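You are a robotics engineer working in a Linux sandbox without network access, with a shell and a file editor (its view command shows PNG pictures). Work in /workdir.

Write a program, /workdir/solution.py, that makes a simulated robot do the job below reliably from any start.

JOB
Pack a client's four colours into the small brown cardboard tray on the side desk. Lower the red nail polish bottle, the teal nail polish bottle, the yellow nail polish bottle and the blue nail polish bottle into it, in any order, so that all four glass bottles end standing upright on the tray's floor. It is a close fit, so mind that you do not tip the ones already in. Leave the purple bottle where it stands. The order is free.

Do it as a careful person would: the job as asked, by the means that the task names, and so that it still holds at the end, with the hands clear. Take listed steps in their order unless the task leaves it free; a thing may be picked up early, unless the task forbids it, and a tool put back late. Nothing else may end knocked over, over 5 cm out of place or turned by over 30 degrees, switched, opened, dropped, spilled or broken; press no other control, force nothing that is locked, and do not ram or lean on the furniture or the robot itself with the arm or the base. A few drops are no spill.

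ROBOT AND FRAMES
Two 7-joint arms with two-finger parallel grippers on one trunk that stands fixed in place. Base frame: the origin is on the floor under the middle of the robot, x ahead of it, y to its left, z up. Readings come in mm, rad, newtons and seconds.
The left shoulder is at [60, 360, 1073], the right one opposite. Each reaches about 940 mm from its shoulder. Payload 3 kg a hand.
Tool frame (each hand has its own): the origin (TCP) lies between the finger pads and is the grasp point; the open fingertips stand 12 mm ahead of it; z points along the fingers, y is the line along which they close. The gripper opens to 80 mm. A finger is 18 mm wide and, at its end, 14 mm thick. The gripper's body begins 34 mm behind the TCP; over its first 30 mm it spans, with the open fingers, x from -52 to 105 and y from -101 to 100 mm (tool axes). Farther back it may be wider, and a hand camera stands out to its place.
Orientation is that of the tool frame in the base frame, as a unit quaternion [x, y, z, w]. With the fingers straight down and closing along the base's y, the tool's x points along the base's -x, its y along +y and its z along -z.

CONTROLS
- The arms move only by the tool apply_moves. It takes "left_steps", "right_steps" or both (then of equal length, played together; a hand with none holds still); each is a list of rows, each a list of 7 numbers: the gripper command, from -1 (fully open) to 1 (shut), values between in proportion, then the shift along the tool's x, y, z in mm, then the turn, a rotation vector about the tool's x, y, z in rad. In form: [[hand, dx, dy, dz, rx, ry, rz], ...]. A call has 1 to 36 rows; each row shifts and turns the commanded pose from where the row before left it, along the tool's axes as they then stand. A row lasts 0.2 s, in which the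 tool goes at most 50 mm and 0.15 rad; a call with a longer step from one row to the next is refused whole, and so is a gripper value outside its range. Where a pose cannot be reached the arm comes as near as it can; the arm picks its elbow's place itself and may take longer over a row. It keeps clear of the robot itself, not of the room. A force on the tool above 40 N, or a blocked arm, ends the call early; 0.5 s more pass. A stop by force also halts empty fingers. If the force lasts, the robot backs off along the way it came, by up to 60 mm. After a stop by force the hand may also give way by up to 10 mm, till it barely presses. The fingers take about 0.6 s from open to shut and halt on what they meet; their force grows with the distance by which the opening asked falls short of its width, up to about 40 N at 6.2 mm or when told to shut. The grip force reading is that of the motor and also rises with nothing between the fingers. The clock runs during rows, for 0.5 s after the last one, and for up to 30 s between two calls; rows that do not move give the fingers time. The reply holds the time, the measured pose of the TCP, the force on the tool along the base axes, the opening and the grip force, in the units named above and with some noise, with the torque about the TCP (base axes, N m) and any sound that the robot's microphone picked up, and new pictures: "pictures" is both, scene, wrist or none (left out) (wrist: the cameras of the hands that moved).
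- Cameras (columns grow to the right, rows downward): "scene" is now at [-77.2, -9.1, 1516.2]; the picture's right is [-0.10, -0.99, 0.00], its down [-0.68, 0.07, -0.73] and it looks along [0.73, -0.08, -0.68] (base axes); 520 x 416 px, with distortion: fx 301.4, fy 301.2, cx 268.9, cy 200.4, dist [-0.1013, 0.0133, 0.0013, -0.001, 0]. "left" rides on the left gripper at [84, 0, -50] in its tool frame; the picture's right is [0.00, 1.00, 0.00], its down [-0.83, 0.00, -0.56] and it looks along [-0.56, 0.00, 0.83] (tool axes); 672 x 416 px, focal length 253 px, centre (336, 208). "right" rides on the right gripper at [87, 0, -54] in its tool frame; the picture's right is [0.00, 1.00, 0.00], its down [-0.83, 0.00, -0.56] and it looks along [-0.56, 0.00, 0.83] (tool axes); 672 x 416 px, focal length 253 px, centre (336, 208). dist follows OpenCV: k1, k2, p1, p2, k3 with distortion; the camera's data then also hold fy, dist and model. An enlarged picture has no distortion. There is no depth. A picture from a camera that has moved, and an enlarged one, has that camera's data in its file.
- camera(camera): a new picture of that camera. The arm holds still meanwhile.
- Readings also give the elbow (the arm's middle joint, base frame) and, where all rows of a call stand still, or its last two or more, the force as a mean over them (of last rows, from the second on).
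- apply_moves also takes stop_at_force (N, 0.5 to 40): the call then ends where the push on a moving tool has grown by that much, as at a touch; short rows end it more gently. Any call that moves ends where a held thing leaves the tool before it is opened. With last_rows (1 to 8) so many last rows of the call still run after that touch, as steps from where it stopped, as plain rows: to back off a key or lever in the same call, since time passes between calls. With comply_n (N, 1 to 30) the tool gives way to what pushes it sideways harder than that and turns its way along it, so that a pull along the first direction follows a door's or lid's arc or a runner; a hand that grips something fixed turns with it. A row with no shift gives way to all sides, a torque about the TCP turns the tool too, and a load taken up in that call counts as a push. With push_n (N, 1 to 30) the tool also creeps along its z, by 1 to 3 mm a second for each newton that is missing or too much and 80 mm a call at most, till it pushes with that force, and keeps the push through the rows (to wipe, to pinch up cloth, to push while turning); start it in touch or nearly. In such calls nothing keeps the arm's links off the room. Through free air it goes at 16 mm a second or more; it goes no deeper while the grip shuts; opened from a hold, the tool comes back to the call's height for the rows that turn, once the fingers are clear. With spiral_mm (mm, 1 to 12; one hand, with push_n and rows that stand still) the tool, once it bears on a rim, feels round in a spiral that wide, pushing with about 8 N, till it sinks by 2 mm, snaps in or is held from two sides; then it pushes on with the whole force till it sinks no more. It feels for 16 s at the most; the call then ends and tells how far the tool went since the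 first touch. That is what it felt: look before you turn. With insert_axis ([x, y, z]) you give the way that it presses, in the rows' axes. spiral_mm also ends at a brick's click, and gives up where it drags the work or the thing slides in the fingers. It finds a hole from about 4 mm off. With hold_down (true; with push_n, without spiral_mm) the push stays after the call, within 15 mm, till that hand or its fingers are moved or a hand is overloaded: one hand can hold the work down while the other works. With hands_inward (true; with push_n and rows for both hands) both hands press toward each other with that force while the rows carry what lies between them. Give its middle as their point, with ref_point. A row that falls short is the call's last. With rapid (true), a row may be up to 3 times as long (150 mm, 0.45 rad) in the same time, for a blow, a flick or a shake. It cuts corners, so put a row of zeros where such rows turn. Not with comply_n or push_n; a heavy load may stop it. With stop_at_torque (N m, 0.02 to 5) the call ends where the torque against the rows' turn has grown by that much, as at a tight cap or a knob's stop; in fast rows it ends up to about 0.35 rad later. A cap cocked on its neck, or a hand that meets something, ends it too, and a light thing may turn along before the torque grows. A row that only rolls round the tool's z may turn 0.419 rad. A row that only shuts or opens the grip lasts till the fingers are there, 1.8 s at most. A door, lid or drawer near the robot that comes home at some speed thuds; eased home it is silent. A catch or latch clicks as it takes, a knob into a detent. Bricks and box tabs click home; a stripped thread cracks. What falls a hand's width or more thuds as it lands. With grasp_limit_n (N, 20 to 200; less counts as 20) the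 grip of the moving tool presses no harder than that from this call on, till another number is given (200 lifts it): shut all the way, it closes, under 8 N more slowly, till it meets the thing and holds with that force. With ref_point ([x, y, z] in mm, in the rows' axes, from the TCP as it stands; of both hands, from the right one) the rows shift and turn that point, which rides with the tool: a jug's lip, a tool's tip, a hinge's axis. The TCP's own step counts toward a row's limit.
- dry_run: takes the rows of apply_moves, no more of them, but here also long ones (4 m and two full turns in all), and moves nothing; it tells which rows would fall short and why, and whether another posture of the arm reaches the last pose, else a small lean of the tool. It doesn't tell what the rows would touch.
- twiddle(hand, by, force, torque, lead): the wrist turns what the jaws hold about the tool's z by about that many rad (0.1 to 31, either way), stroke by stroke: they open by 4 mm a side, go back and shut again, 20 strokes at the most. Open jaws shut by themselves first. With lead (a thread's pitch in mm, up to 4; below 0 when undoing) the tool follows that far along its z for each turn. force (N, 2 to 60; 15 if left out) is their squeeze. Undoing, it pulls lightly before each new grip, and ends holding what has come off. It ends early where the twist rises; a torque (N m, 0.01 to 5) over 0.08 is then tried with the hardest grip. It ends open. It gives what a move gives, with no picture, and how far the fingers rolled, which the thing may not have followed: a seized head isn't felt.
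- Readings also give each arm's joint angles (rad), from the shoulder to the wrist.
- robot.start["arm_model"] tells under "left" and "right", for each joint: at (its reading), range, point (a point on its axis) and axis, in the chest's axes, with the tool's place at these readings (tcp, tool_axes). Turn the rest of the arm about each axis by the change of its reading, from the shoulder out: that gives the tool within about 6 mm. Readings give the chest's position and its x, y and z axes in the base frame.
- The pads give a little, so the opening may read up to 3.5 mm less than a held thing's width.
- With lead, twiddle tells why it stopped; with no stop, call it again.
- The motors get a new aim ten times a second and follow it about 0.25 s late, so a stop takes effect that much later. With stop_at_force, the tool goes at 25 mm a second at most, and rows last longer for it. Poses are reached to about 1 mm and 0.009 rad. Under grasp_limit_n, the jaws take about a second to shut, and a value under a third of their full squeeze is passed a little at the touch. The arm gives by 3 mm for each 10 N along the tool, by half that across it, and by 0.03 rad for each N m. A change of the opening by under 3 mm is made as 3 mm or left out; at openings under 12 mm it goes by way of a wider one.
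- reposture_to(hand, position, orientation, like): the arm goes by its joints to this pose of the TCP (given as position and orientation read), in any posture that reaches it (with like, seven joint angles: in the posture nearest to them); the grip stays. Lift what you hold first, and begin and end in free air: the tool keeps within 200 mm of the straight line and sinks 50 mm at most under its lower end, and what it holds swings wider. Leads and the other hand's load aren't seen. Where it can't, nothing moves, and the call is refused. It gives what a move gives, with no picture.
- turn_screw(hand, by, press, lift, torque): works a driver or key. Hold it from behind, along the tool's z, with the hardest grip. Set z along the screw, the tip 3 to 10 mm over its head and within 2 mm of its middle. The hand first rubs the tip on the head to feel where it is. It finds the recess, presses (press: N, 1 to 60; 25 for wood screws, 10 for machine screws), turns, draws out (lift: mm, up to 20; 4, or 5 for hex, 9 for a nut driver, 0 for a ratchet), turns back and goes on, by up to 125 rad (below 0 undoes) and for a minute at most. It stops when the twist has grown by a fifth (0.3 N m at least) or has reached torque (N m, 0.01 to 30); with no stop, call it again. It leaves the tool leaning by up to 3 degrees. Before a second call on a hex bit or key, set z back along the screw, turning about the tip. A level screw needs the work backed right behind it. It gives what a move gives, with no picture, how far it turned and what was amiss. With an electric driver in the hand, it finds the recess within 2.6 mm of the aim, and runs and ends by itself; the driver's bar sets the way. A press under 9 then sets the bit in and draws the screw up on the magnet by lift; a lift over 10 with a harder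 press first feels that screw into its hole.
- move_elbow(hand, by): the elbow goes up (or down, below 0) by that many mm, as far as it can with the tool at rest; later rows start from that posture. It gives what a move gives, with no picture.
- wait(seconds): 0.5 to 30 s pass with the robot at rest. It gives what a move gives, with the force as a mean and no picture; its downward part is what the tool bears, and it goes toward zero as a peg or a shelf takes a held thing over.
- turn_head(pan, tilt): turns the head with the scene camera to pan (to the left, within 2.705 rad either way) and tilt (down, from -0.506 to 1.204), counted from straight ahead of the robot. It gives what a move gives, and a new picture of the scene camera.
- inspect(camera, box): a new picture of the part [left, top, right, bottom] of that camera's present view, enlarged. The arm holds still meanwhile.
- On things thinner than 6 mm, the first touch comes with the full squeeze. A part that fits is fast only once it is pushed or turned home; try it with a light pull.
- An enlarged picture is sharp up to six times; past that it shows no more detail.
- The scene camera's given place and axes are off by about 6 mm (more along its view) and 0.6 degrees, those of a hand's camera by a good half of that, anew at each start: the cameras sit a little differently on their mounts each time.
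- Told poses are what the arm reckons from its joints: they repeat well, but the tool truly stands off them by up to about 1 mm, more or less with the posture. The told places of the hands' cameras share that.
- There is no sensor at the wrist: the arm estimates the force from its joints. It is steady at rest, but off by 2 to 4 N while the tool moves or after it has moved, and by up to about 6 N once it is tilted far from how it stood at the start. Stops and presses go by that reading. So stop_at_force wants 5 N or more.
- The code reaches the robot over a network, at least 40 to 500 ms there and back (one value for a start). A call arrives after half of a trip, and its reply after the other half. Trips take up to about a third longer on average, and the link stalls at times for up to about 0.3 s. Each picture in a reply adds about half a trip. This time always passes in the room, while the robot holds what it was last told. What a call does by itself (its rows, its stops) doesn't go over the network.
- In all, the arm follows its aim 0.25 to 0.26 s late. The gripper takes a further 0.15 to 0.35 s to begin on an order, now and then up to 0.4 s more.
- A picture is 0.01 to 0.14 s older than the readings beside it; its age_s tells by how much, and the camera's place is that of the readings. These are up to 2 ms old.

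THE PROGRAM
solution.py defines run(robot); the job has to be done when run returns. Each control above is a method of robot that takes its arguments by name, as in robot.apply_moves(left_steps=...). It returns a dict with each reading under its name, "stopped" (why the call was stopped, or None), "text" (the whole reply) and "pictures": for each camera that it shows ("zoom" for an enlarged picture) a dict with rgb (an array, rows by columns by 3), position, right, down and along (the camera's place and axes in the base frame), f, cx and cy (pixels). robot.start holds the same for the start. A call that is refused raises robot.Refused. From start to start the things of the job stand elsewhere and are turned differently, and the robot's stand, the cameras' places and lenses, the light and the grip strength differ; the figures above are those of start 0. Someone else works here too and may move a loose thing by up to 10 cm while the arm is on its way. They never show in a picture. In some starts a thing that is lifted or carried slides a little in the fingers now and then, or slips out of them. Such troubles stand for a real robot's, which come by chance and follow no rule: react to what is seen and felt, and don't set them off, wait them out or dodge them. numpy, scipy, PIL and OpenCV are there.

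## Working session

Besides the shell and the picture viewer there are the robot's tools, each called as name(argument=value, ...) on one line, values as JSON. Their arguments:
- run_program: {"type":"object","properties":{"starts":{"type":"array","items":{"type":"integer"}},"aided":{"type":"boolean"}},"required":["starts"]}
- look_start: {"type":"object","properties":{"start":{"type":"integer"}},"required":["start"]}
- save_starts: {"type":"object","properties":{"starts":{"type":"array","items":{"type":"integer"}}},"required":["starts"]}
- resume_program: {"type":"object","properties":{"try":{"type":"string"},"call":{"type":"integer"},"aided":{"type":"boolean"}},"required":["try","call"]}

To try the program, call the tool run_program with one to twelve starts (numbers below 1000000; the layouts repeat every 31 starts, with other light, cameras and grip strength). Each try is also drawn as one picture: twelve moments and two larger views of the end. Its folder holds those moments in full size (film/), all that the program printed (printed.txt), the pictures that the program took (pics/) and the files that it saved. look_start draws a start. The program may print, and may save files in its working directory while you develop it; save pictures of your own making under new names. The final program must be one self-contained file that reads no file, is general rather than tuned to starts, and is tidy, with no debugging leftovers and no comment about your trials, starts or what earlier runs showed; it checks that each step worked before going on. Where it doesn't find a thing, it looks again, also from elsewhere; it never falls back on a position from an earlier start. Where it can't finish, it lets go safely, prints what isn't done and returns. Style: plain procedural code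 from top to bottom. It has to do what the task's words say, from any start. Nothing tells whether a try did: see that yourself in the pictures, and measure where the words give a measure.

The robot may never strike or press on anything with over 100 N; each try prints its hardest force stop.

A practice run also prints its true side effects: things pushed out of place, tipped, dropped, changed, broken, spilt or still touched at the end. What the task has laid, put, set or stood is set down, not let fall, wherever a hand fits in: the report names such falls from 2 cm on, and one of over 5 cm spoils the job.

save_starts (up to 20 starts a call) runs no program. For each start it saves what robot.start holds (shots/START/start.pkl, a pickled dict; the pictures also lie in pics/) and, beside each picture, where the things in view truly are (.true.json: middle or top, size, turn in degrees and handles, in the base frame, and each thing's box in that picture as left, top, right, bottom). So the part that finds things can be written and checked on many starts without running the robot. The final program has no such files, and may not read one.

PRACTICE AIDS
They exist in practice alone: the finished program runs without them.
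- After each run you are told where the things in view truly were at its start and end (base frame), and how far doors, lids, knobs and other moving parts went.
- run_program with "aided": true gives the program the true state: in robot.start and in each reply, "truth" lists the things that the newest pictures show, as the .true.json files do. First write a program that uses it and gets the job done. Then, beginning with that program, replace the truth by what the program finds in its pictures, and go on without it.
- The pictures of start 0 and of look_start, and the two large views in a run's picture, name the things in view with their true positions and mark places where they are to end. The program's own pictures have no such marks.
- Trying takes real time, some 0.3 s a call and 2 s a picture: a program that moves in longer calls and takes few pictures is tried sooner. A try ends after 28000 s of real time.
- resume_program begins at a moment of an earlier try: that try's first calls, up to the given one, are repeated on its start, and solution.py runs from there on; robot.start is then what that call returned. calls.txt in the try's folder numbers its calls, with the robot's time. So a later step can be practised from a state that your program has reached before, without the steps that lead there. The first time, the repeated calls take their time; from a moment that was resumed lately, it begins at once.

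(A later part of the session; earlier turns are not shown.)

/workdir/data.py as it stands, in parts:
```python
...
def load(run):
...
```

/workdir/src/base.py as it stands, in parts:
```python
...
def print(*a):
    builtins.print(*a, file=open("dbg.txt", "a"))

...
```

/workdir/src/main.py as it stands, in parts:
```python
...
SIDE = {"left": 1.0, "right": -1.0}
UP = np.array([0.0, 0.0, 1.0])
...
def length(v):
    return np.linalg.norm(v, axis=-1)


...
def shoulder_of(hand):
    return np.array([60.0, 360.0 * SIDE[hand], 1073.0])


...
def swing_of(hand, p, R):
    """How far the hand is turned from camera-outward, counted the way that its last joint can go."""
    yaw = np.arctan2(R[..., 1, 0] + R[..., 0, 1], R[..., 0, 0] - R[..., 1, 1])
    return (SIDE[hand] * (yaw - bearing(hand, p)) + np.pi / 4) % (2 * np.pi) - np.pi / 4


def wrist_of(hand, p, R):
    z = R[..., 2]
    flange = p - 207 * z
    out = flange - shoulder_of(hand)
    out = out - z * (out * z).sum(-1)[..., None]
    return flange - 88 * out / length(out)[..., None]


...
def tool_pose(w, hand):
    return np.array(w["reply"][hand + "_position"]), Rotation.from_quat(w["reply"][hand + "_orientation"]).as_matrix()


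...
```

```bash
cd /workdir && cut -c1-150 runs/010_start8/dbg.txt | sed -n 103,300p | grep -v "^      \(teal\|yellow\|purple\|red\)\|height\|^tray True"
```

```text
  #47 t=113.4 right rows 1 p [728.3, -302.5, 827.7] gap 15.8 F [-0.7, -0.8, 0.0]  
  #48 t=115.1 right rows 4 p [728.4, -302.4, 874.9] gap 0.0 F [-0.4, -1.1, -1.3] stopped in row 4 (right hand): the held thing left the tool; the comm
  #49 t=116.6 right rows 3 p [728.3, -303.0, 901.1] gap 0.0 F [-0.4, -1.0, -0.7]  
  #50 wait
  #51 t=120.3 right rows 3 p [679.6, -267.4, 920.3] gap 70.1 F [-0.9, -0.2, -1.1]  PIC
  #52 t=122.2 right rows 3 p [679.3, -338.3, 919.9] gap 70.1 F [-1.3, 0.2, -0.6]  PIC
observe 2 focus None doubtful  2.7s
      blue [ 710.6 -270.7  784. ] tilt 90 head 117 | err [ 0.6  0.3 -1. ] tilt 90 yaw 27.0
PLAN ('blue', 'right', None, '[ 737.  -279.1  789. ] tilt 0 head 0', [(254, 27), (-3, 63)]) 1.2s
  #53 dry right hand would fall short: row 28 (row 28: joint 2, 5 at its end (1 is at the shoulder); short by 10.0 mm and 0.017 rad; another
  #54 dry every row is in reach
PLAN ('blue', 'right', None, '[ 707.  -249.1  789. ] tilt 0 head 0', [(254, 27), (0, 63)]) 1.2s
  #55 dry right hand would fall short: row 28 (row 28: joint 5 at its end (1 is at the shoulder); short by 30.0 mm and 0.035 rad; another po
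  #56 dry every row is in reach
PLAN ('blue', 'right', None, '[ 737.  -249.1  789. ] tilt 0 head 0', [(254, 27), (-1, 63)]) 1.2s
  #57 dry right hand would fall short: row 28 (row 28: joint 2, 5 at its end (1 is at the shoulder); short by 13.0 mm and 0.017 rad; another
  #58 dry every row is in reach
PLAN ('blue', 'right', None, '[ 767.  -279.1  789. ] tilt 0 head 0', [(254, 27), (-3, 63)]) 1.1s
  #59 dry every row is in reach
  #60 t=140.1 right rows 36 p [692.3, -238.8, 904.9] gap 34.1 F [-0.7, 0.4, -1.2]  
  #61 t=141.4 right rows 2 p [692.8, -235.8, 902.4] gap 34.1 F [-0.2, 0.4, -1.6]  PIC
observe 1 focus blue doubtful  0.3s
      blue [ 711.  -271.1  784. ] tilt 90 head 117 | err [ 1.  -0.1 -1. ] tilt 90 yaw 27.0
  #62 t=143.8 right rows 4 p [693.3, -236.3, 831.4] gap 34.1 F [-0.3, 1.3, 1.2]  
  #63 t=146.8 right rows 11 p [693.2, -236.3, 785.7] gap 34.1 F [-1.4, 1.0, 0.5]  PIC
  #64 t=149.4 right rows 7 p [693.5, -234.8, 902.2] gap 34.1 F [-0.6, 0.2, -2.0]  
  #65 t=157.4 right rows 36 p [666.6, -261.8, 919.6] gap 70.1 F [-1.0, -0.4, -0.6]  
  #66 t=158.8 right rows 3 p [665.4, -262.6, 920.3] gap 70.1 F [-0.1, -0.1, -0.4]  PIC
  #67 t=160.5 right rows 3 p [677.2, -331.0, 920.1] gap 70.1 F [-0.6, -0.4, 0.1]  PIC
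observe 2 focus None doubtful  0.9s
      blue [ 710.6 -270.7  784. ] tilt 90 head 117 | err [ 0.6  0.3 -1. ] tilt 90 yaw 27.0
PLAN ('blue', 'right', None, '[ 767.  -279.1  789. ] tilt 0 head 0', [(254, 27), (-3, 63)]) 0.9s
  #68 dry every row is in reach
  #69 t=171.3 right rows 36 p [693.0, -242.9, 909.3] gap 34.1 F [-0.7, 0.6, -0.7]  
  #70 t=172.9 right rows 4 p [694.1, -235.3, 902.8] gap 34.1 F [-1.6, -0.9, -0.2]  PIC
observe 1 focus blue doubtful  0.2s
      blue [ 710.7 -271.   784. ] tilt 90 head 117 | err [ 0.7 -0.  -1. ] tilt 90 yaw 27.0
  #71 t=175.2 right rows 4 p [693.2, -237.0, 831.5] gap 34.1 F [-1.0, 0.9, -0.5]  
  #72 t=178.2 right rows 11 p [692.1, -236.6, 786.2] gap 34.1 F [0.2, 1.2, -1.4]  PIC
  #73 t=180.3 right rows 1 p [693.3, -235.6, 785.4] gap 15.8 F [-0.5, 1.6, -1.6]  
  #74 t=181.7 right rows 3 p [693.2, -235.8, 815.0] gap 15.5 F [-0.5, 0.3, -1.8]  PIC
in hand blue [ 713.  -275.1  815.5] tilt 93 head 117 | err [ 3.  -4.1  1.5] tilt 90 yaw 26.0 grip at 63.0
  #75 t=192.0 right rows 36 p [762.4, -275.5, 862.5] gap 15.5 F [-1.4, -1.0, -2.0]  
  #76 t=193.6 right rows 4 p [768.1, -279.4, 861.0] gap 15.5 F [-0.9, 0.2, -2.5]  PIC
in hand blue [ 767.5 -279.5  817.2] tilt 3 head 10 | err [-1.5 -0.5 -3.8] tilt 1 yaw -152.0 grip at 62.7
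  #77 t=195.6 right rows 6 p [766.6, -275.7, 861.2] gap 15.5 F [-0.1, -1.3, -1.1] stopped in row 3 (right hand): the arm was blocked (forearm on somet
touch 28.5
  #78 camera
in hand blue [ 767.1 -276.5  817.5] tilt 2 head 11 | err [-1.9 -1.5 -4.5] tilt 2 yaw -151.0 grip at 62.7
  #79 t=197.2 right rows 2 p [766.7, -274.8, 861.0] gap 15.5 F [-0.4, -0.9, -1.2]  PIC
in hand blue [ 767.2 -275.6  817.3] tilt 2 head 11 | err [-1.8 -0.6 -3.7] tilt 2 yaw -151.0 grip at 62.7
  #80 t=198.6 right rows 2 p [768.1, -277.9, 865.7] gap 15.5 F [-1.3, 0.1, -2.0] stopped in row 2 (right hand): the arm was blocked (forearm on someth
  #81 t=206.7 right rows 36 p [696.6, -235.0, 815.6] gap 15.5 F [-0.4, -0.6, -1.0]  
  #82 t=210.7 right rows 4 p [690.2, -231.0, 816.2] gap 15.5 F [-0.7, 0.6, -1.3]  PIC
in hand blue [ 709.9 -269.7  814.5] tilt 90 head 117 | err [ 1.9 -3.7  2.5] tilt 87 yaw 16.0 grip at 62.5
  #83 t=213.1 right rows 7 p [691.7, -232.4, 789.5] gap 15.5 F [-1.1, -0.2, 0.0]  
  #84 t=214.7 right rows 5 p [691.9, -232.2, 788.7] gap 15.5 F [-1.2, -0.2, 1.3] stopped in row 4 (right hand): the force on the tool changed by as mu
touch 3.0
  #85 t=216.4 right rows 3 p [691.9, -232.3, 788.7] gap 25.7 F [-0.9, 0.2, 0.8]  
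  #86 t=218.6 right rows 7 p [691.8, -232.8, 903.9] gap 25.7 F [-1.3, 0.3, -2.1]  PIC
observe 1 focus None doubtful  0.2s
  #87 t=227.2 right rows 36 p [667.4, -260.5, 919.0] gap 70.1 F [-1.3, -0.6, -1.2]  
  #88 t=228.6 right rows 3 p [666.4, -261.6, 919.3] gap 70.1 F [-1.4, -0.2, -0.4]  PIC
  #89 t=230.5 right rows 3 p [677.5, -331.3, 919.4] gap 70.1 F [-1.9, -1.3, -0.8]  PIC
observe 2 focus None doubtful  1.2s
      blue [ 710.1 -268.4  784. ] tilt 90 head 117 | err [ 0.1 -0.4 -1. ] tilt 90 yaw 27.0
PLAN ('blue', 'right', None, '[ 736.5 -279.3  784. ] tilt 90 head 180', [(75, 10), (7, 10)]) 1.9s
  #90 dry every row is in reach
  #91 t=237.9 right rows 13 p [692.9, -233.6, 909.9] gap 34.1 F [-0.9, -1.4, 0.5]  PIC
observe 1 focus blue doubtful  0.2s
      blue [ 709.5 -267.1  784. ] tilt 90 head 117 | err [-0.5  0.9 -1. ] tilt 90 yaw 27.0
  #92 t=240.2 right rows 4 p [690.8, -231.5, 833.8] gap 34.1 F [-0.9, -1.4, 1.6]  
  #93 t=243.2 right rows 11 p [692.8, -232.2, 788.0] gap 34.1 F [-1.7, -1.1, -0.3]  PIC
  #94 t=245.2 right rows 1 p [692.5, -233.2, 788.9] gap 15.5 F [-1.8, -0.8, -1.0]  
  #95 t=246.3 right rows 2 p [691.6, -233.3, 803.5] gap 15.5 F [-0.5, -1.3, -0.8]  PIC
in hand blue [ 709.4 -266.4  799.6] tilt 91 head 117 | err [-0.6  1.6  0.6] tilt 90 yaw 26.0 grip at 56.4
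  #96 t=249.7 right rows 11 p [698.7, -279.6, 803.2] gap 15.5 F [-0.9, -1.4, -1.4]  PIC
in hand blue [ 737.4 -278.9  799. ] tilt 91 head 180 | err [-0.6  0.1  0. ] tilt 90 yaw 89.0 grip at 57.7
  #97 t=251.6 right rows 4 p [698.9, -280.8, 791.8] gap 15.5 F [-0.7, 0.1, 0.8]  
  #98 t=253.4 right rows 5 p [698.0, -280.7, 788.6] gap 15.5 F [-1.4, -0.4, 1.9] stopped in row 5 (right hand): the force on the tool changed by as mu
touch 0.8
  #99 t=255.2 right rows 3 p [698.0, -280.6, 788.6] gap 26.4 F [-1.1, -0.1, 1.5]  
  #100 t=257.6 right rows 8 p [698.5, -280.0, 909.3] gap 26.4 F [-0.3, -0.5, 0.6]  PIC
observe 1 focus None doubtful  0.1s
  #101 t=259.7 right rows 4 p [701.3, -253.4, 920.2] gap 69.8 F [-1.2, -0.7, -0.6]  PIC
  #102 t=261.7 right rows 3 p [712.5, -322.6, 920.1] gap 69.8 F [-0.3, 0.2, -0.6]  PIC
observe 2 focus None doubtful  3.0s
      blue [ 736.7 -280.   784. ] tilt 90 head -180 | err [-0.3 -0.  -1. ] tilt 90 yaw 90.0
PLAN ('blue', 'right', None, '[ 766.5 -279.3  789. ] tilt 0 head 0', [(7, 41), (177, 49)]) 1.1s
  #103 dry every row is in reach
  #104 t=269.0 right rows 6 p [697.9, -280.2, 903.9] gap 33.5 F [-0.1, -0.3, -0.4]  PIC
observe 1 focus blue doubtful  0.2s
      blue [ 737.7 -279.9  784. ] tilt 90 head -180 | err [ 0.7  0.1 -1. ] tilt 90 yaw 90.0
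  #105 t=271.3 right rows 4 p [699.5, -279.8, 830.6] gap 33.5 F [-0.5, -0.5, -1.4]  
  #106 t=274.1 right rows 10 p [698.4, -279.8, 785.5] gap 33.5 F [-0.5, -0.1, -0.6]  PIC
  #107 t=276.2 right rows 1 p [699.1, -280.7, 785.7] gap 15.8 F [-0.5, 0.1, -1.4]  
  #108 t=277.3 right rows 2 p [699.1, -280.2, 801.1] gap 15.8 F [0.0, 0.5, -1.5]  PIC
in hand blue [ 738.1 -279.9  800.5] tilt 92 head -180 | err [ 0.1  1.1 -0.5] tilt 90 yaw 90.0 grip at 58.0
  #109 t=283.8 right rows 26 p [767.1, -279.0, 839.6] gap 15.8 F [0.1, -0.2, -0.8]  PIC
in hand blue [ 767.4 -279.2  800.9] tilt 2 head 10 | err [ 0.4 -0.2  0.9] tilt 0 yaw -152.0 grip at 57.7
tray False [ 826.7 -189.9  770. ] -45.0
  #110 t=290.1 right rows 26 p [698.5, -280.6, 800.8] gap 15.8 F [-0.4, -1.2, -2.2]  PIC
in hand blue [ 737.6 -280.3  801.1] tilt 93 head -180 | err [0.6 0.7 1.1] tilt 90 yaw 89.0 grip at 58.0
  #111 t=292.0 right rows 4 p [698.6, -280.2, 788.9] gap 15.8 F [-1.1, -0.2, -0.9]  
  #112 t=293.9 right rows 5 p [698.2, -279.6, 785.5] gap 15.8 F [-0.7, -0.8, 0.1] stopped in row 5 (right hand): the force on the tool changed by as m
touch -0.2
  #113 t=295.6 right rows 3 p [698.2, -279.6, 785.5] gap 25.7 F [-0.7, -0.7, 0.3]  
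  #114 t=297.9 right rows 7 p [698.3, -279.9, 903.1] gap 25.7 F [-0.3, -0.2, -1.8]  PIC
observe 1 focus None doubtful  0.2s
  #115 t=302.1 right rows 10 p [400.8, -359.6, 1013.6] gap 59.8 F [-0.5, -0.6, -0.3]  
  #116 turn_head
  #117 inspect
  #118 turn_head
  #119 inspect
observe 1 focus None doubtful {'blue'} 1.0s
      blue [ 743.7 -275.8  784. ] tilt 90 head 179 | err [ 0.7  5.2 -1. ] tilt 90 yaw 92.0
  #120 t=311.6 right rows 14 p [776.6, -158.4, 930.3] gap 69.8 F [-0.9, -1.3, 0.3]  PIC
  #121 t=313.5 right rows 3 p [790.0, -228.3, 929.9] gap 69.8 F [-1.5, -0.9, -0.2]  PIC
observe 2 focus None doubtful  4.7s
      blue [ 742.7 -280.6  784. ] tilt 90 head 179 | err [-0.3  0.4 -1. ] tilt 90 yaw 92.0
SURVEY True [ 826.7 -189.2  770. ] ['red', 'teal', 'yellow', 'blue', 'purple']
PLAN ('blue', 'right', None, '[ 766.7 -279.2  789. ] tilt 0 head 0', [(9, 41), (177, 49)]) 1.1s
  #122 dry every row is in reach
  #123 t=323.6 right rows 6 p [703.7, -279.8, 903.0] gap 33.8 F [-0.5, -0.3, -1.7]  PIC
observe 1 focus blue doubtful  0.2s
      blue [ 743.7 -280.5  784. ] tilt 90 head -178 | err [ 0.7  0.5 -1. ] tilt 90 yaw 92.0
  #124 t=325.9 right rows 4 p [704.6, -282.6, 831.7] gap 33.8 F [-0.5, 0.1, -0.3]  
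  #125 t=328.8 right rows 11 p [704.5, -281.3, 785.4] gap 33.8 F [-0.7, 0.0, -0.3]  PIC
  #126 t=330.8 right rows 1 p [704.4, -281.2, 785.5] gap 15.5 F [-1.6, 0.0, -0.8]  
  #127 t=331.9 right rows 2 p [704.3, -281.7, 799.8] gap 15.5 F [-0.6, -0.3, -2.0]  PIC
in hand blue [ 744.  -280.6  798.4] tilt 90 head -178 | err [ 1.   1.4 10.4] tilt 79 yaw 60.0 grip at 58.7
  #128 t=338.5 right rows 26 p [765.0, -276.6, 842.4] gap 15.5 F [-0.4, -1.0, -0.7]  PIC
in hand blue [ 766.9 -278.5  802.7] tilt 3 head 10 | err [17.9  9.5 17.7] tilt 90 yaw 34.0 grip at 58.7
  #129 t=340.2 right rows 3 p [764.4, -276.4, 832.2] gap 15.5 F [0.1, -0.5, 0.3]  
  #130 t=342.0 right rows 5 p [764.5, -276.6, 823.4] gap 15.5 F [-0.2, -0.3, 0.0]  
  #131 t=343.3 right rows 3 p [764.6, -276.3, 817.9] gap 15.5 F [-0.8, -1.1, 0.0]  
touch -10.7
  #132 t=344.9 right rows 3 p [764.5, -276.4, 817.8] gap 25.7 F [-1.1, -0.6, 0.0]  
  #133 t=347.1 right rows 7 p [764.0, -275.2, 936.4] gap 25.7 F [-0.4, 0.3, -1.1]  PIC
observe 1 focus None doubtful  0.2s
  #134 t=354.0 right rows 28 p [712.7, -253.6, 920.4] gap 69.8 F [-1.7, -1.4, 0.0]  PIC
  #135 t=355.9 right rows 3 p [724.9, -321.6, 919.4] gap 69.8 F [-0.2, 0.6, -0.2]  PIC
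observe 2 focus None doubtful  3.8s
      blue [ 751.5 -290.3  784. ] tilt 90 head 37 | err [ 2.5 -2.3 -1. ] tilt 90 yaw 34.0
```

```bash
cd /workdir && cat > caps.py <<'EOF'
import pickle,sys,numpy as np
for n,k,r in pickle.load(open(sys.argv[1]+'/log.pkl','rb')):
    if not int(sys.argv[2])<=n<=int(sys.argv[3]): continue
    B=[t for t in r.get('truth',[]) if t['name']=='nail polish bottle']; C=[t for t in r.get('truth',[]) if t['name']=='nail polish bottle cap']
    p=np.array([float(x) for x in sys.argv[4].split(',')])
    if not B or not C: continue
    b=min(B,key=lambda t:np.linalg.norm(t['centre'][:2]-p)); c=min(C,key=lambda t:abs(np.linalg.norm(np.subtract(t['centre'],b['centre']))-37))
    print(n,b['centre'],b['tilt'],b['yaw'],'cap',c['centre'],c['tilt'],c['yaw'],'d %.1f'%np.linalg.norm(np.subtract(c['centre'],b['centre'])))
print(b,c)
EOF
python3 caps.py runs/010_start1 10 96 795,0; python3 caps.py runs/010_start8 44 130 740,-290; python3 - <<'EOF'
import pickle
for n,k,r in pickle.load(open('/workdir/runs/010_start1/log.pkl','rb')):
    if n in (14,25,75,89): print(n,r['text'][:900],'\n')
EOF
```

```text
10 [802.0, 5.0, 789.0] 0 -45.0 cap [802.0, 5.0, 826.0] 0 -45.0 d 37.0
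12 [802.0, 5.0, 789.0] 0 -45.0 cap [802.0, 5.0, 826.0] 0 -45.0 d 37.0
14 [799.0, 3.0, 789.0] 0 -47.0 cap [799.0, 3.0, 826.0] 0 -47.0 d 37.0
17 [799.0, 3.0, 789.0] 0 -47.0 cap [799.0, 3.0, 826.0] 0 -47.0 d 37.0
18 [799.0, 3.0, 789.0] 0 -47.0 cap [799.0, 3.0, 826.0] 0 -47.0 d 37.0
20 [799.0, 3.0, 789.0] 0 -47.0 cap [799.0, 3.0, 826.0] 0 -47.0 d 37.0
22 [799.0, 3.0, 789.0] 0 -47.0 cap [799.0, 3.0, 826.0] 0 -47.0 d 37.0
24 [799.0, 3.0, 835.0] 0 -47.0 cap [799.0, 3.0, 873.0] 0 -47.0 d 38.0
25 [788.0, 6.0, 785.0] 90 61.0 cap [755.0, 24.0, 785.0] 90 61.0 d 37.6
28 [788.0, 6.0, 785.0] 90 61.0 cap [756.0, 24.0, 785.0] 90 61.0 d 36.7
29 [788.0, 6.0, 785.0] 90 61.0 cap [756.0, 24.0, 785.0] 90 61.0 d 36.7
31 [788.0, 6.0, 785.0] 90 61.0 cap [756.0, 24.0, 785.0] 90 61.0 d 36.7
33 [788.0, 6.0, 785.0] 90 61.0 cap [756.0, 24.0, 785.0] 90 61.0 d 36.7
35 [788.0, 6.0, 785.0] 90 61.0 cap [756.0, 24.0, 785.0] 90 61.0 d 36.7
36 [788.0, 6.0, 785.0] 90 61.0 cap [756.0, 24.0, 785.0] 90 61.0 d 36.7
40 [788.0, 6.0, 785.0] 90 61.0 cap [756.0, 24.0, 785.0] 90 61.0 d 36.7
42 [788.0, 6.0, 785.0] 90 61.0 cap [756.0, 24.0, 785.0] 90 61.0 d 36.7
44 [788.0, 6.0, 785.0] 90 61.0 cap [756.0, 24.0, 785.0] 90 61.0 d 36.7
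46 [788.0, 6.0, 785.0] 90 61.0 cap [756.0, 24.0, 785.0] 90 61.0 d 36.7
47 [788.0, 6.0, 785.0] 90 61.0 cap [756.0, 24.0, 785.0] 90 61.0 d 36.7
51 [788.0, 6.0, 785.0] 90 61.0 cap [756.0, 24.0, 785.0] 90 61.0 d 36.7
53 [788.0, 6.0, 785.0] 90 61.0 cap [756.0, 24.0, 785.0] 90 61.0 d 36.7
55 [788.0, 6.0, 785.0] 90 61.0 cap [756.0, 24.0, 785.0] 90 61.0 d 36.7
57 [788.0, 6.0, 785.0] 90 61.0 cap [756.0, 24.0, 785.0] 90 61.0 d 36.7
58 [788.0, 6.0, 785.0] 90 61.0 cap [756.0, 24.0, 785.0] 90 61.0 d 36.7
62 [788.0, 6.0, 785.0] 90 61.0 cap [756.0, 24.0, 785.0] 90 61.0 d 36.7
65 [788.0, 6.0, 785.0] 90 61.0 cap [756.0, 24.0, 785.0] 90 61.0 d 36.7
67 [788.0, 6.0, 785.0] 90 61.0 cap [756.0, 24.0, 785.0] 90 61.0 d 36.7
69 [788.0, 6.0, 799.0] 90 61.0 cap [755.0, 24.0, 799.0] 90 61.0 d 37.6
70 [803.0, -46.0, 801.0] 0 -120.0 cap [803.0, -46.0, 838.0] 0 -120.0 d 37.0
71 [789.0, 6.0, 800.0] 90 61.0 cap [756.0, 24.0, 800.0] 90 61.0 d 37.6
75 [790.0, 4.0, 785.0] 90 61.0 cap [756.0, 23.0, 783.0] 96 61.0 d 39.0
81 [790.0, 4.0, 785.0] 90 61.0 cap [756.0, 23.0, 783.0] 96 61.0 d 39.0
82 [790.0, 4.0, 785.0] 90 61.0 cap [756.0, 23.0, 783.0] 96 61.0 d 39.0
85 [790.0, 4.0, 785.0] 90 61.0 cap [756.0, 23.0, 783.0] 96 61.0 d 39.0
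87 [790.0, 4.0, 785.0] 90 61.0 cap [756.0, 23.0, 783.0] 96 61.0 d 39.0
89 [793.0, 8.0, 785.0] 90 65.0 cap [753.0, 24.0, 786.0] 114 73.0 d 43.1
90 [796.0, 6.0, 785.0] 90 68.0 cap [814.0, -24.0, 847.0] 24 -140.0 d 71.2
91 [796.0, 6.0, 785.0] 90 68.0 cap [752.0, 25.0, 785.0] 114 70.0 d 47.9
93 [796.0, 6.0, 785.0] 90 68.0 cap [750.0, 26.0, 785.0] 111 69.0 d 50.2
95 [796.0, 6.0, 785.0] 90 68.0 cap [748.0, 27.0, 779.0] 90 62.0 d 52.7
{'name': 'nail polish bottle', 'centre': [796.0, 6.0, 785.0], 'size': [31.0, 29.0, 38.0], 'yaw': 68.0, 'tilt': 90, 'foot_top_z': [770.0, 799.0]} {'name': 'nail polish bottle cap', 'centre': [748.0, 27.0, 779.0], 'size': [17.0, 17.0, 36.0], 'yaw': 62.0, 'tilt': 90, 'foot_top_z': [768.0, 789.0]}
44 [728.0, -303.0, 789.0] 0 -45.0 cap [728.0, -303.0, 826.0] 0 -45.0 d 37.0
46 [728.0, -303.0, 789.0] 0 -45.0 cap [728.0, -303.0, 826.0] 0 -45.0 d 37.0
48 [711.0, -270.0, 785.0] 90 25.0 cap [694.0, -237.0, 785.0] 90 25.0 d 37.1
51 [710.0, -271.0, 785.0] 90 27.0 cap [693.0, -238.0, 785.0] 90 27.0 d 37.1
52 [710.0, -271.0, 785.0] 90 27.0 cap [693.0, -238.0, 785.0] 90 27.0 d 37.1
61 [710.0, -271.0, 785.0] 90 27.0 cap [693.0, -238.0, 785.0] 90 27.0 d 37.1
63 [710.0, -271.0, 785.0] 90 27.0 cap [693.0, -238.0, 785.0] 90 27.0 d 37.1
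66 [710.0, -271.0, 785.0] 90 27.0 cap [693.0, -238.0, 785.0] 90 27.0 d 37.1
67 [710.0, -271.0, 785.0] 90 27.0 cap [693.0, -238.0, 785.0] 90 27.0 d 37.1
70 [710.0, -271.0, 785.0] 90 27.0 cap [693.0, -238.0, 785.0] 90 27.0 d 37.1
72 [710.0, -271.0, 785.0] 90 27.0 cap [693.0, -238.0, 785.0] 90 27.0 d 37.1
74 [710.0, -271.0, 814.0] 90 26.0 cap [694.0, -238.0, 814.0] 90 27.0 d 36.7
76 [769.0, -279.0, 821.0] 1 -152.0 cap [769.0, -279.0, 859.0] 1 -152.0 d 38.0
78 [769.0, -275.0, 822.0] 2 -151.0 cap [768.0, -275.0, 860.0] 2 -151.0 d 38.0
79 [769.0, -275.0, 821.0] 2 -151.0 cap [768.0, -274.0, 859.0] 2 -151.0 d 38.0
80 [771.0, -278.0, 826.0] 2 -151.0 cap [769.0, -278.0, 863.0] 2 -151.0 d 37.1
82 [708.0, -266.0, 812.0] 87 16.0 cap [691.0, -233.0, 815.0] 87 17.0 d 37.2
86 [710.0, -268.0, 785.0] 90 27.0 cap [693.0, -235.0, 785.0] 90 27.0 d 37.1
88 [710.0, -268.0, 785.0] 90 27.0 cap [693.0, -235.0, 785.0] 90 27.0 d 37.1
89 [710.0, -268.0, 785.0] 90 27.0 cap [693.0, -235.0, 785.0] 90 27.0 d 37.1
91 [710.0, -268.0, 785.0] 90 27.0 cap [693.0, -235.0, 785.0] 90 27.0 d 37.1
93 [710.0, -268.0, 785.0] 90 27.0 cap [693.0, -235.0, 785.0] 90 27.0 d 37.1
95 [710.0, -268.0, 799.0] 90 26.0 cap [693.0, -235.0, 799.0] 90 27.0 d 37.1
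96 [738.0, -279.0, 799.0] 90 89.0 cap [701.0, -279.0, 799.0] 90 89.0 d 37.0
100 [737.0, -280.0, 785.0] 90 90.0 cap [700.0, -280.0, 785.0] 90 90.0 d 37.0
101 [737.0, -280.0, 785.0] 90 90.0 cap [700.0, -280.0, 785.0] 90 90.0 d 37.0
102 [737.0, -280.0, 785.0] 90 90.0 cap [700.0, -280.0, 785.0] 90 90.0 d 37.0
104 [737.0, -280.0, 785.0] 90 90.0 cap [700.0, -280.0, 785.0] 90 90.0 d 37.0
106 [737.0, -280.0, 785.0] 90 90.0 cap [700.0, -280.0, 785.0] 90 90.0 d 37.0
108 [738.0, -281.0, 801.0] 90 90.0 cap [701.0, -280.0, 800.0] 90 90.0 d 37.0
109 [767.0, -279.0, 800.0] 0 -152.0 cap [767.0, -279.0, 838.0] 0 -153.0 d 38.0
110 [737.0, -281.0, 800.0] 90 89.0 cap [700.0, -280.0, 800.0] 90 90.0 d 37.0
114 [743.0, -281.0, 785.0] 90 92.0 cap [704.0, -281.0, 779.0] 90 90.0 d 39.5
116 [743.0, -281.0, 785.0] 90 92.0 cap [704.0, -281.0, 779.0] 90 90.0 d 39.5
117 [743.0, -281.0, 785.0] 90 92.0 cap [704.0, -281.0, 779.0] 90 90.0 d 39.5
118 [743.0, -281.0, 785.0] 90 92.0 cap [704.0, -281.0, 779.0] 90 90.0 d 39.5
119 [743.0, -281.0, 785.0] 90 92.0 cap [704.0, -281.0, 779.0] 90 90.0 d 39.5
120 [743.0, -281.0, 785.0] 90 92.0 cap [704.0, -281.0, 779.0] 90 90.0 d 39.5
121 [743.0, -281.0, 785.0] 90 92.0 cap [704.0, -281.0, 779.0] 90 90.0 d 39.5
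123 [743.0, -281.0, 785.0] 90 92.0 cap [704.0, -281.0, 779.0] 90 90.0 d 39.5
125 [743.0, -281.0, 785.0] 90 92.0 cap [704.0, -281.0, 779.0] 90 90.0 d 39.5
127 [743.0, -282.0, 788.0] 79 60.0 cap [704.0, -282.0, 793.0] 90 91.0 d 39.3
128 [749.0, -288.0, 785.0] 90 34.0 cap [772.0, -275.0, 843.0] 1 -155.0 d 63.7
{'name': 'nail polish bottle', 'centre': [749.0, -288.0, 785.0], 'size': [31.0, 29.0, 38.0], 'yaw': 34.0, 'tilt': 90, 'foot_top_z': [765.0, 804.0]} {'name': 'nail polish bottle cap', 'centre': [772.0, -275.0, 843.0], 'size': [17.0, 17.0, 36.0], 'yaw': -155.0, 'tilt': 1, 'foot_top_z': [825.0, 861.0]}
14 time_s: 42.9
left_position: [399.8, 359.5, 1014.5]
left_orientation: [1.0, 0.002, 0.002, 0.002]
left_wrist_force: [-0.5, 0.4, 0.8]
left_moment: [-0.17, 0.03, -0.06]
left_finger_gap: 60.0
left_gripper_force: 0.0
left_joint angles: [0.428, -0.644, -0.44, 2.784, -0.311, 0.974, -2.892]
left_elbow: [-43.8, 446.1, 1370.9]
right_position: [802.0, 4.4, 874.1]
right_orientation: [0.949, 0.256, 0.176, -0.048]
right_wrist_force: [-0.7, 0.2, 1.2]
right_moment: [-0.02, 0.15, -0.11]
right_finger_gap: 0.0
right_gripper_force: 31.9
right_joint angles: [0.66, 0.995, -0.304, 1.19, 0.426, 0.642, -3.43]
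right_elbow: [318.1, -191.0, 1179.2]
right joints allow a turn about the tool's z of: [5.76, -0.698]
chest position: [0.1, -0.1, 1073.0]
chest axes: [[1.0, 0.0, 0.0], [0.0, 1.0, 0.0001], [0.0, -0.0001, 1.0]]
head pan, tilt: [-0.192, 0.705]
stopped in row 4 (right hand): the held thing left the tool; the comm 

25 time_s: 63.0
left_position: [400.0, 359.6, 1014.6]
left_orientation: [1.0, 0.002, 0.002, 0.002]
left_wrist_force: [0.0, 1.0, -0.6]
left_moment: [-0.22, 0.12, 0.01]
left_finger_gap: 60.0
left_gripper_force: 0.1
left_joint angles: [0.428, -0.644, -0.44, 2.784, -0.311, 0.974, -2.892]
left_elbow: [-43.8, 446.1, 1370.9]
right_position: [814.4, -68.1, 876.8]
right_orientation: [0.963, 0.203, 0.175, -0.039]
right_wrist_force: [-0.5, 1.1, 1.1]
right_moment: [-0.01, 0.16, -0.15]
right_finger_gap: 0.0
right_gripper_force: 28.5
right_joint angles: [0.599, 0.925, -0.312, 1.312, 0.429, 0.599, -3.421]
right_elbow: [322.0, -212.0, 1200.0]
right joints allow a turn about the tool's z of: [5.76, -0.698]
chest position: [0.1, 0.1, 1073.0]
chest axes: [[1.0, 0.0, 0.0], [0.0, 1.0, -0.0001], [0.0, 0.0001, 1.0]]
head pan, tilt: [-0.192, 0.705]
stopped in row 4 (right hand): the held thing left the tool; the c 

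75 time_s: 174.8
left_position: [755.0, 24.1, 903.4]
left_orientation: [0.915, -0.236, 0.317, 0.083]
left_wrist_force: [0.1, 0.7, -1.5]
left_moment: [-0.34, 0.0, -0.16]
left_finger_gap: 26.0
left_gripper_force: 0.0
left_joint angles: [0.321, 0.719, 0.12, 1.744, -0.18, 0.016, -3.084]
left_elbow: [313.0, 265.0, 1256.9]
right_position: [401.5, -361.2, 1013.8]
right_orientation: [1.0, 0.004, -0.002, 0.001]
right_wrist_force: [-0.3, -0.8, 1.8]
right_moment: [0.12, -0.01, -0.16]
right_finger_gap: 60.0
right_gripper_force: 0.0
right_joint angles: [0.119, -0.581, -0.126, 2.782, -0.087, 0.944, -3.086]
right_elbow: [-43.1, -383.0, 1382.1]
left joints allow a turn about the tool's z of: [1.222, -6.109]
chest position: [0.1, -0.0, 1073.0]
chest axes: [[1.0, 0.0, 0.0], [0.0, 1.0, 0.0], [0.0, 0.0, 1.0]]
head pan, tilt: [-0.192, 0.705] 

89 time_s: 211.8
left_position: [756.6, 21.9, 801.1]
left_orientation: [0.911, -0.219, 0.339, 0.081]
left_wrist_force: [-1.7, 1.7, -1.7]
left_moment: [-0.28, -0.13, -0.08]
left_finger_gap: 15.1
left_gripper_force: 40.6
left_joint angles: [0.424, 0.956, -0.014, 1.642, -0.253, -0.175, -2.927]
left_elbow: [338.9, 235.0, 1188.0]
right_position: [401.3, -361.0, 1011.7]
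right_orientation: [1.0, 0.001, -0.001, -0.002]
right_wrist_force: [-2.5, 2.1, 1.6]
right_moment: [-0.21, -0.2, -0.05]
right_finger_gap: 60.0
right_gripper_force: 0.1
right_joint angles: [0.096, -0.581, -0.103, 2.791, -0.066, 0.932, -3.096]
right_elbow: [-43.1, -377.9, 1382.0]
left joints allow a turn about the tool's z of: [1.571, -6.283]
chest position: [0.1, -0.0, 1073.0]
chest axes: [[1.0, 0.0, 0.0], [0.0, 1.0, 0.0], [0.0, 0.0, 1.0]]
head pan, tilt: [-0.195, 0.709] 
```

```bash
cd /workdir && cat > jt.py <<'EOF'
from off import *
def bend(hand,p,R):
    W=wrist_of(hand,p,R); d=W-shoulder_of(hand); L=length(d); out=np.array([d[0],d[1],0])/length(d[:2])
    fore=np.arcsin(d[2]/L)-np.arccos(np.clip((393**2+L**2-327**2)/(2*393*L),-1,1))
    z=R[:,2]; return fore-np.arctan2(z[2],z@out), np.arcsin(z@np.cross(UP,out)), L
for run,lo,hi in [a.split(':') for a in sys.argv[1:]]:
  for n,k,r in pickle.load(open(run+'/log.pkl','rb')):
    if int(lo)<=n<=int(hi) and k=='apply_moves':
        h=[h for h in SIDE if h in r['pictures']][0]; p,R=tool_pose(dict(reply=r),h)
        print(n,h,np.round(p),'swing %d lean %d'%(np.degrees(swing_of(h,p,R)),np.degrees(np.arccos(-R[2,2]))),r[h+'_joint angles'],r[h+'_elbow'],np.round(bend(h,p,R),2))
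EOF
python3 jt.py runs/010_start1:7:14 runs/010_start1:65:91 runs/010_start8:52:135; python3 - <<'EOF'
import pickle
s=pickle.load(open('/workdir/shots/8/start.pkl','rb'))
for j in s['arm_model']['right']['joints'] if 'joints' in s['arm_model']['right'] else s['arm_model']['right'].items(): print(j)
for n,k,r in pickle.load(open('/workdir/runs/010_start8/log.pkl','rb')):
    if n==115 or n==80: print(r['stopped'])
    for t in r.get('truth',[]):
        if t['name']=='nail art chest': c=t
print(c)
EOF
grep -n "#77\|#53" runs/010_start8/dbg.txt; sed -n 53p runs/010_start8/calls.txt | cut -c1-400
```

```text
7 right [ 740. -140.  930.] swing 8 lean 13 [0.757, 0.618, -0.501, 1.717, 0.391, 0.66, -3.225] [263.1, -221.8, 1289.0] [ 8.3000e-01 -3.0000e-02  5.8169e+02]
8 right [ 753. -210.  930.] swing 2 lean 14 [0.658, 0.599, -0.496, 1.751, 0.424, 0.641, -3.36] [272.1, -246.0, 1292.9] [ 8.1000e-01 -1.0000e-02  5.7428e+02]
10 right [802.   6. 902.] swing -3 lean 21 [0.668, 0.956, -0.318, 1.189, 0.417, 0.684, -3.421] [313.9, -192.2, 1191.1] [8.6000e-01 3.0000e-02 6.7144e+02]
12 right [803.   4. 829.] swing -3 lean 21 [0.635, 1.079, -0.269, 1.152, 0.414, 0.59, -3.417] [326.9, -189.9, 1151.9] [7.7000e-01 2.0000e-02 6.7639e+02]
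14 right [802.   4. 874.] swing -4 lean 21 [0.66, 0.995, -0.304, 1.19, 0.426, 0.642, -3.43] [318.1, -191.0, 1179.2] [8.1000e-01 3.0000e-02 6.7144e+02]
65 left [753.  26. 902.] swing -3 lean 40 [0.394, 0.716, 0.084, 1.773, 0.171, -0.056, -3.382] [306.0, 249.8, 1258.1] [ 1.5000e-01 -4.0000e-02  5.7211e+02]
67 left [754.  24. 786.] swing -3 lean 41 [0.377, 0.99, 0.077, 1.642, -0.035, -0.206, -3.215] [345.2, 239.9, 1178.0] [ 0.0000e+00 -4.0000e-02  5.9949e+02]
69 left [754.  25. 800.] swing -3 lean 41 [0.375, 0.953, 0.077, 1.667, -0.042, -0.192, -3.206] [341.9, 242.0, 1188.9] [ 2.0000e-02 -4.0000e-02  5.9486e+02]
70 left [802. -46. 840.] swing 178 lean 48 [0.702, 1.131, -0.154, 1.168, 1.223, 0.007, -1.049] [313.0, 162.8, 1134.1] [ 7.0000e-02 -2.0000e-02  6.5301e+02]
71 left [755.  25. 801.] swing -3 lean 41 [0.375, 0.953, 0.065, 1.665, -0.113, -0.192, -3.135] [342.0, 243.0, 1188.9] [ 2.0000e-02 -4.0000e-02  5.9504e+02]
75 left [755.  24. 903.] swing -3 lean 38 [0.321, 0.719, 0.12, 1.744, -0.18, 0.016, -3.084] [313.0, 265.0, 1256.9] [ 2.2000e-01 -4.0000e-02  5.7808e+02]
81 right [ 739. -139.  929.] swing 8 lean 13 [0.328, 0.552, -0.012, 1.735, -0.049, 0.616, -2.958] [283.9, -285.0, 1299.0] [ 8.3000e-01 -4.0000e-02  5.8101e+02]
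82 right [ 752. -210.  930.] swing 2 lean 13 [0.208, 0.531, 0.007, 1.766, -0.023, 0.6, -3.082] [286.1, -312.1, 1304.0] [ 8.1000e-01 -1.0000e-02  5.7401e+02]
85 left [756.  24. 903.] swing -1 lean 40 [0.394, 0.724, 0.031, 1.756, -0.215, -0.051, -2.986] [309.0, 253.1, 1255.0] [ 1.6000e-01 -1.0000e-02  5.7525e+02]
87 left [756.  23. 786.] swing -1 lean 41 [0.436, 0.993, -0.028, 1.627, -0.239, -0.204, -2.93] [342.0, 231.1, 1175.8] [ 1.000e-02 -1.000e-02  6.012e+02]
89 left [757.  22. 801.] swing -1 lean 40 [0.424, 0.956, -0.014, 1.642, -0.253, -0.175, -2.927] [338.9, 235.0, 1188.0] [ 3.0000e-02 -1.0000e-02  5.9793e+02]
90 left [801. -16. 843.] swing 176 lean 49 [0.522, 1.065, 0.093, 1.255, 1.176, -0.091, -1.216] [330.1, 195.9, 1154.0] [ 2.0000e-02 -4.0000e-02  6.3777e+02]
91 left [754.  24. 800.] swing 0 lean 40 [0.419, 0.953, -0.01, 1.655, -0.258, -0.185, -2.916] [338.9, 237.0, 1188.8] [ 2.0000e-02 -2.0000e-02  5.9537e+02]
52 right [ 679. -338.  920.] swing 1 lean 13 [0.52, 0.367, -0.478, 2.128, 0.328, 0.461, -3.33] [237.0, -303.0, 1342.0] [ 6.5000e-01 -1.0000e-02  4.8531e+02]
61 right [ 693. -236.  902.] swing 254 lean 26 [1.393, 1.218, -1.325, 1.866, 0.904, 0.918, 0.908] [193.0, -76.1, 1162.9] [ 8.7000e-01 -4.7000e-01  5.3785e+02]
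63 right [ 693. -236.  786.] swing 254 lean 26 [1.307, 1.356, -1.143, 1.805, 1.028, 0.78, 0.932] [215.0, -75.0, 1107.0] [ 6.7000e-01 -4.6000e-01  5.4836e+02]
66 right [ 665. -263.  920.] swing -1 lean 13 [0.614, 0.344, -0.447, 2.149, 0.314, 0.457, -3.379] [224.9, -287.0, 1345.0] [  0.65   0.   479.41]
67 right [ 677. -331.  920.] swing -7 lean 14 [0.468, 0.351, -0.417, 2.133, 0.361, 0.463, -3.534] [234.8, -308.9, 1344.1] [6.5000e-01 3.0000e-02 4.8333e+02]
70 right [ 694. -235.  903.] swing 254 lean 27 [1.393, 1.225, -1.328, 1.861, 0.911, 0.92, 0.902] [192.8, -75.2, 1161.0] [ 8.7000e-01 -4.7000e-01  5.3892e+02]
72 right [ 692. -237.  786.] swing 254 lean 26 [1.311, 1.36, -1.148, 1.806, 1.03, 0.787, 0.929] [213.9, -74.0, 1106.1] [ 6.8000e-01 -4.6000e-01  5.4813e+02]
74 right [ 693. -236.  815.] swing 254 lean 27 [1.333, 1.319, -1.187, 1.831, 0.998, 0.806, 0.927] [208.2, -72.9, 1122.0] [ 7.1000e-01 -4.7000e-01  5.4309e+02]
76 right [ 768. -279.  861.] swing -3 lean 63 [-0.901, 1.162, 1.061, 1.822, -2.859, 0.482, -1.248] [306.1, -555.0, 1161.8] [-5.8000e-01  3.0000e-02  5.2586e+02]
79 right [ 767. -275.  861.] swing -5 lean 64 [-1.091, 1.6, 1.293, 1.873, -2.836, 0.606, -1.794] [276.0, -602.9, 1041.1] [-6.0000e-01  2.0000e-02  5.2649e+02]
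80 right [ 768. -278.  866.] swing -4 lean 65 [-1.107, 1.63, 1.311, 1.874, -2.848, 0.611, -1.817] [272.0, -605.0, 1032.9] [-6.1000e-01  2.0000e-02  5.2662e+02]
82 right [ 690. -231.  816.] swing 254 lean 23 [0.543, 0.661, -0.302, 1.89, -0.417, 0.579, 1.756] [292.0, -248.9, 1274.0] [ 7.3000e-01 -4.1000e-01  5.4258e+02]
86 right [ 692. -233.  904.] swing 254 lean 23 [0.557, 0.489, -0.312, 1.909, -0.398, 0.717, 1.688] [257.8, -266.1, 1315.1] [ 8.8000e-01 -4.0000e-01  5.3837e+02]
88 right [ 666. -262.  919.] swing 0 lean 13 [-0.459, 0.386, 0.613, 2.14, -0.456, 0.476, -2.841] [244.0, -397.8, 1340.1] [  0.64  -0.   479.83]
89 right [ 678. -331.  919.] swing -7 lean 14 [-0.592, 0.4, 0.628, 2.129, -0.403, 0.471, -3.005] [239.9, -423.0, 1338.1] [6.4000e-01 3.0000e-02 4.8361e+02]
91 right [ 693. -234.  910.] swing 74 lean 10 [-0.215, 0.461, 0.417, 1.972, -0.195, 0.592, -1.74] [270.0, -372.1, 1322.0] [7.9000e-01 7.0000e-02 5.2604e+02]
93 right [ 693. -232.  788.] swing 74 lean 9 [-0.126, 0.707, 0.305, 1.932, -0.311, 0.389, -1.658] [326.1, -368.9, 1262.0] [5.8000e-01 7.0000e-02 5.3445e+02]
95 right [ 692. -233.  804.] swing 74 lean 10 [-0.141, 0.668, 0.321, 1.955, -0.307, 0.398, -1.67] [318.1, -370.1, 1271.9] [5.9000e-01 7.0000e-02 5.2913e+02]
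96 right [ 699. -280.  803.] swing 7 lean 10 [-0.51, 0.819, 0.648, 1.815, -0.447, 0.695, -2.81] [325.0, -451.1, 1241.1] [8.5000e-01 1.8000e-01 5.5972e+02]
100 right [ 698. -280.  909.] swing 6 lean 9 [-0.602, 0.634, 0.775, 1.833, -0.342, 0.862, -2.85] [286.2, -444.9, 1293.1] [1.0400e+00 1.7000e-01 5.5735e+02]
101 right [ 701. -253.  920.] swing 0 lean 14 [-0.517, 0.517, 0.702, 1.993, -0.583, 0.559, -2.775] [270.0, -418.0, 1317.1] [6.9000e-01 1.0000e-02 5.1466e+02]
102 right [ 712. -323.  920.] swing -6 lean 14 [-0.623, 0.527, 0.702, 1.977, -0.557, 0.565, -2.899] [264.7, -440.9, 1314.0] [7.0000e-01 2.0000e-02 5.1888e+02]
104 right [ 698. -280.  904.] swing 7 lean 40 [0.14, 0.476, -0.152, 1.927, -2.061, -0.065, -1.031] [277.0, -342.1, 1316.1] [-8.0000e-02 -9.0000e-02  4.4713e+02]
106 right [ 698. -280.  786.] swing 6 lean 41 [-0.134, 0.728, 0.199, 1.836, -2.464, 0.173, -0.747] [330.0, -380.1, 1255.1] [-2.9000e-01 -8.0000e-02  4.8009e+02]
108 right [ 699. -280.  801.] swing 7 lean 41 [-0.113, 0.689, 0.173, 1.852, -2.417, 0.15, -0.771] [324.0, -375.9, 1265.0] [-2.6000e-01 -9.0000e-02  4.7484e+02]
109 right [ 767. -279.  840.] swing 176 lean 48 [-0.902, 1.23, 1.07, 1.791, -2.34, 0.473, 1.372] [309.0, -558.8, 1141.0] [-2.7000e-01  5.0000e-02  5.2409e+02]
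110 right [ 698. -281.  801.] swing 7 lean 40 [-0.115, 0.689, 0.173, 1.854, -2.412, 0.15, -0.778] [324.0, -375.8, 1265.1] [-2.6000e-01 -9.0000e-02  4.7443e+02]
114 right [ 698. -280.  903.] swing 7 lean 37 [0.297, 0.476, -0.346, 2.033, -1.491, -0.129, -1.566] [273.0, -324.0, 1317.9] [ 0.0000e+00 -9.0000e-02  4.5159e+02]
120 right [ 777. -158.  930.] swing 5 lean 13 [-0.065, 0.686, 0.415, 1.571, -0.419, 0.724, -2.794] [319.9, -344.0, 1269.9] [ 8.9000e-01 -3.0000e-02  6.1088e+02]
121 right [ 790. -228.  930.] swing 0 lean 13 [-0.182, 0.679, 0.429, 1.59, -0.389, 0.703, -2.916] [319.2, -373.0, 1272.1] [  0.88   0.   607.5 ]
123 right [ 704. -280.  903.] swing 8 lean 41 [0.7, 0.59, -0.756, 2.15, -0.902, -0.33, -1.96] [269.0, -257.9, 1301.9] [-8.0000e-02 -1.1000e-01  4.5266e+02]
125 right [ 704. -281.  785.] swing 8 lean 40 [0.77, 1.0, -0.819, 2.053, -0.661, -0.56, -1.918] [315.1, -197.1, 1196.0] [-2.6000e-01 -1.0000e-01  4.8567e+02]
127 right [ 704. -282.  800.] swing 8 lean 41 [0.78, 0.967, -0.834, 2.072, -0.679, -0.557, -1.923] [310.1, -198.9, 1207.0] [-2.600e-01 -1.000e-01  4.799e+02]
128 right [ 765. -277.  842.] swing 176 lean 48 [-0.047, 0.785, 0.192, 1.995, 0.066, -0.48, -0.22] [341.1, -356.9, 1239.0] [-2.700e-01  4.000e-02  5.215e+02]
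133 right [ 764. -275.  936.] swing 176 lean 49 [-0.077, 0.557, 0.218, 2.08, 0.059, -0.339, -0.188] [296.0, -360.3, 1298.9] [-1.3000e-01  5.0000e-02  4.9978e+02]
134 right [ 713. -254.  920.] swing 0 lean 14 [-0.572, 0.585, 0.778, 1.934, -0.691, 0.621, -2.704] [278.9, -431.9, 1304.1] [ 7.1000e-01 -1.0000e-02  5.2643e+02]
135 right [ 725. -322.  919.] swing -6 lean 14 [-0.686, 0.606, 0.787, 1.918, -0.658, 0.613, -2.85] [273.0, -458.9, 1300.1] [7.1000e-01 3.0000e-02 5.3092e+02]
('at', [0.01344, -0.36739, 0.01466, 2.51694, 0.00681, 0.99152, 0.02356])
('range', [[-2.86234, 2.86234], [-1.72788, 1.72788], [-2.86234, 2.86234], [0.10472, 3.03687], [-2.86234, 2.86234], [-0.57596, 3.12414], [-3.64774, 2.07694]])
('point', [[60.0, -360.0, 0.0], [60.0, -360.0, 0.0], [-53.5, -361.5, 294.9], [23.5, -359.3, 324.5], [389.9, -350.0, 183.5], [389.9, -350.0, 183.5], [477.9, -347.9, 76.5]])
('axis', [[0.0, 0.0, 1.0], [-0.0135, 0.9999, 0.0], [-0.3591, -0.0048, 0.9333], [-0.0272, 0.9996, -0.0053], [0.8368, 0.0199, -0.5471], [-0.0235, 0.9997, 0.0004], [0.0003, 0.0004, -1.0]])
('slides', [False, False, False, False, False, False, False])
('tcp', [478.0, -347.9, -23.5])
('tool_axes', [[-1.0, 0.0, -0.0003], [0.0, 1.0, 0.0004], [0.0003, 0.0004, -1.0]])
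stopped in row 2 (right hand): the arm was blocked (forearm on something outside); the commanded pose is now the measured one
{'name': 'nail art chest', 'centre': [361.0, -744.0, 840.0], 'size': [300.0, 130.0, 200.0], 'yaw': -135.0, 'tilt': 0, 'foot_top_z': [740.0, 940.0]}
116:  #53 dry right hand would fall short: row 28 (row 28: joint 2, 5 at its end (1 is at the shoulder); short by 10.0 mm and 0.017 rad; another
161:  #77 t=195.6 right rows 6 p [766.6, -275.7, 861.2] gap 15.5 F [-0.1, -1.3, -1.1] stopped in row 3 (right hand): the arm was blocked (forearm on something outside); the commanded pose is now t 
53 127.0 s dry_run
```

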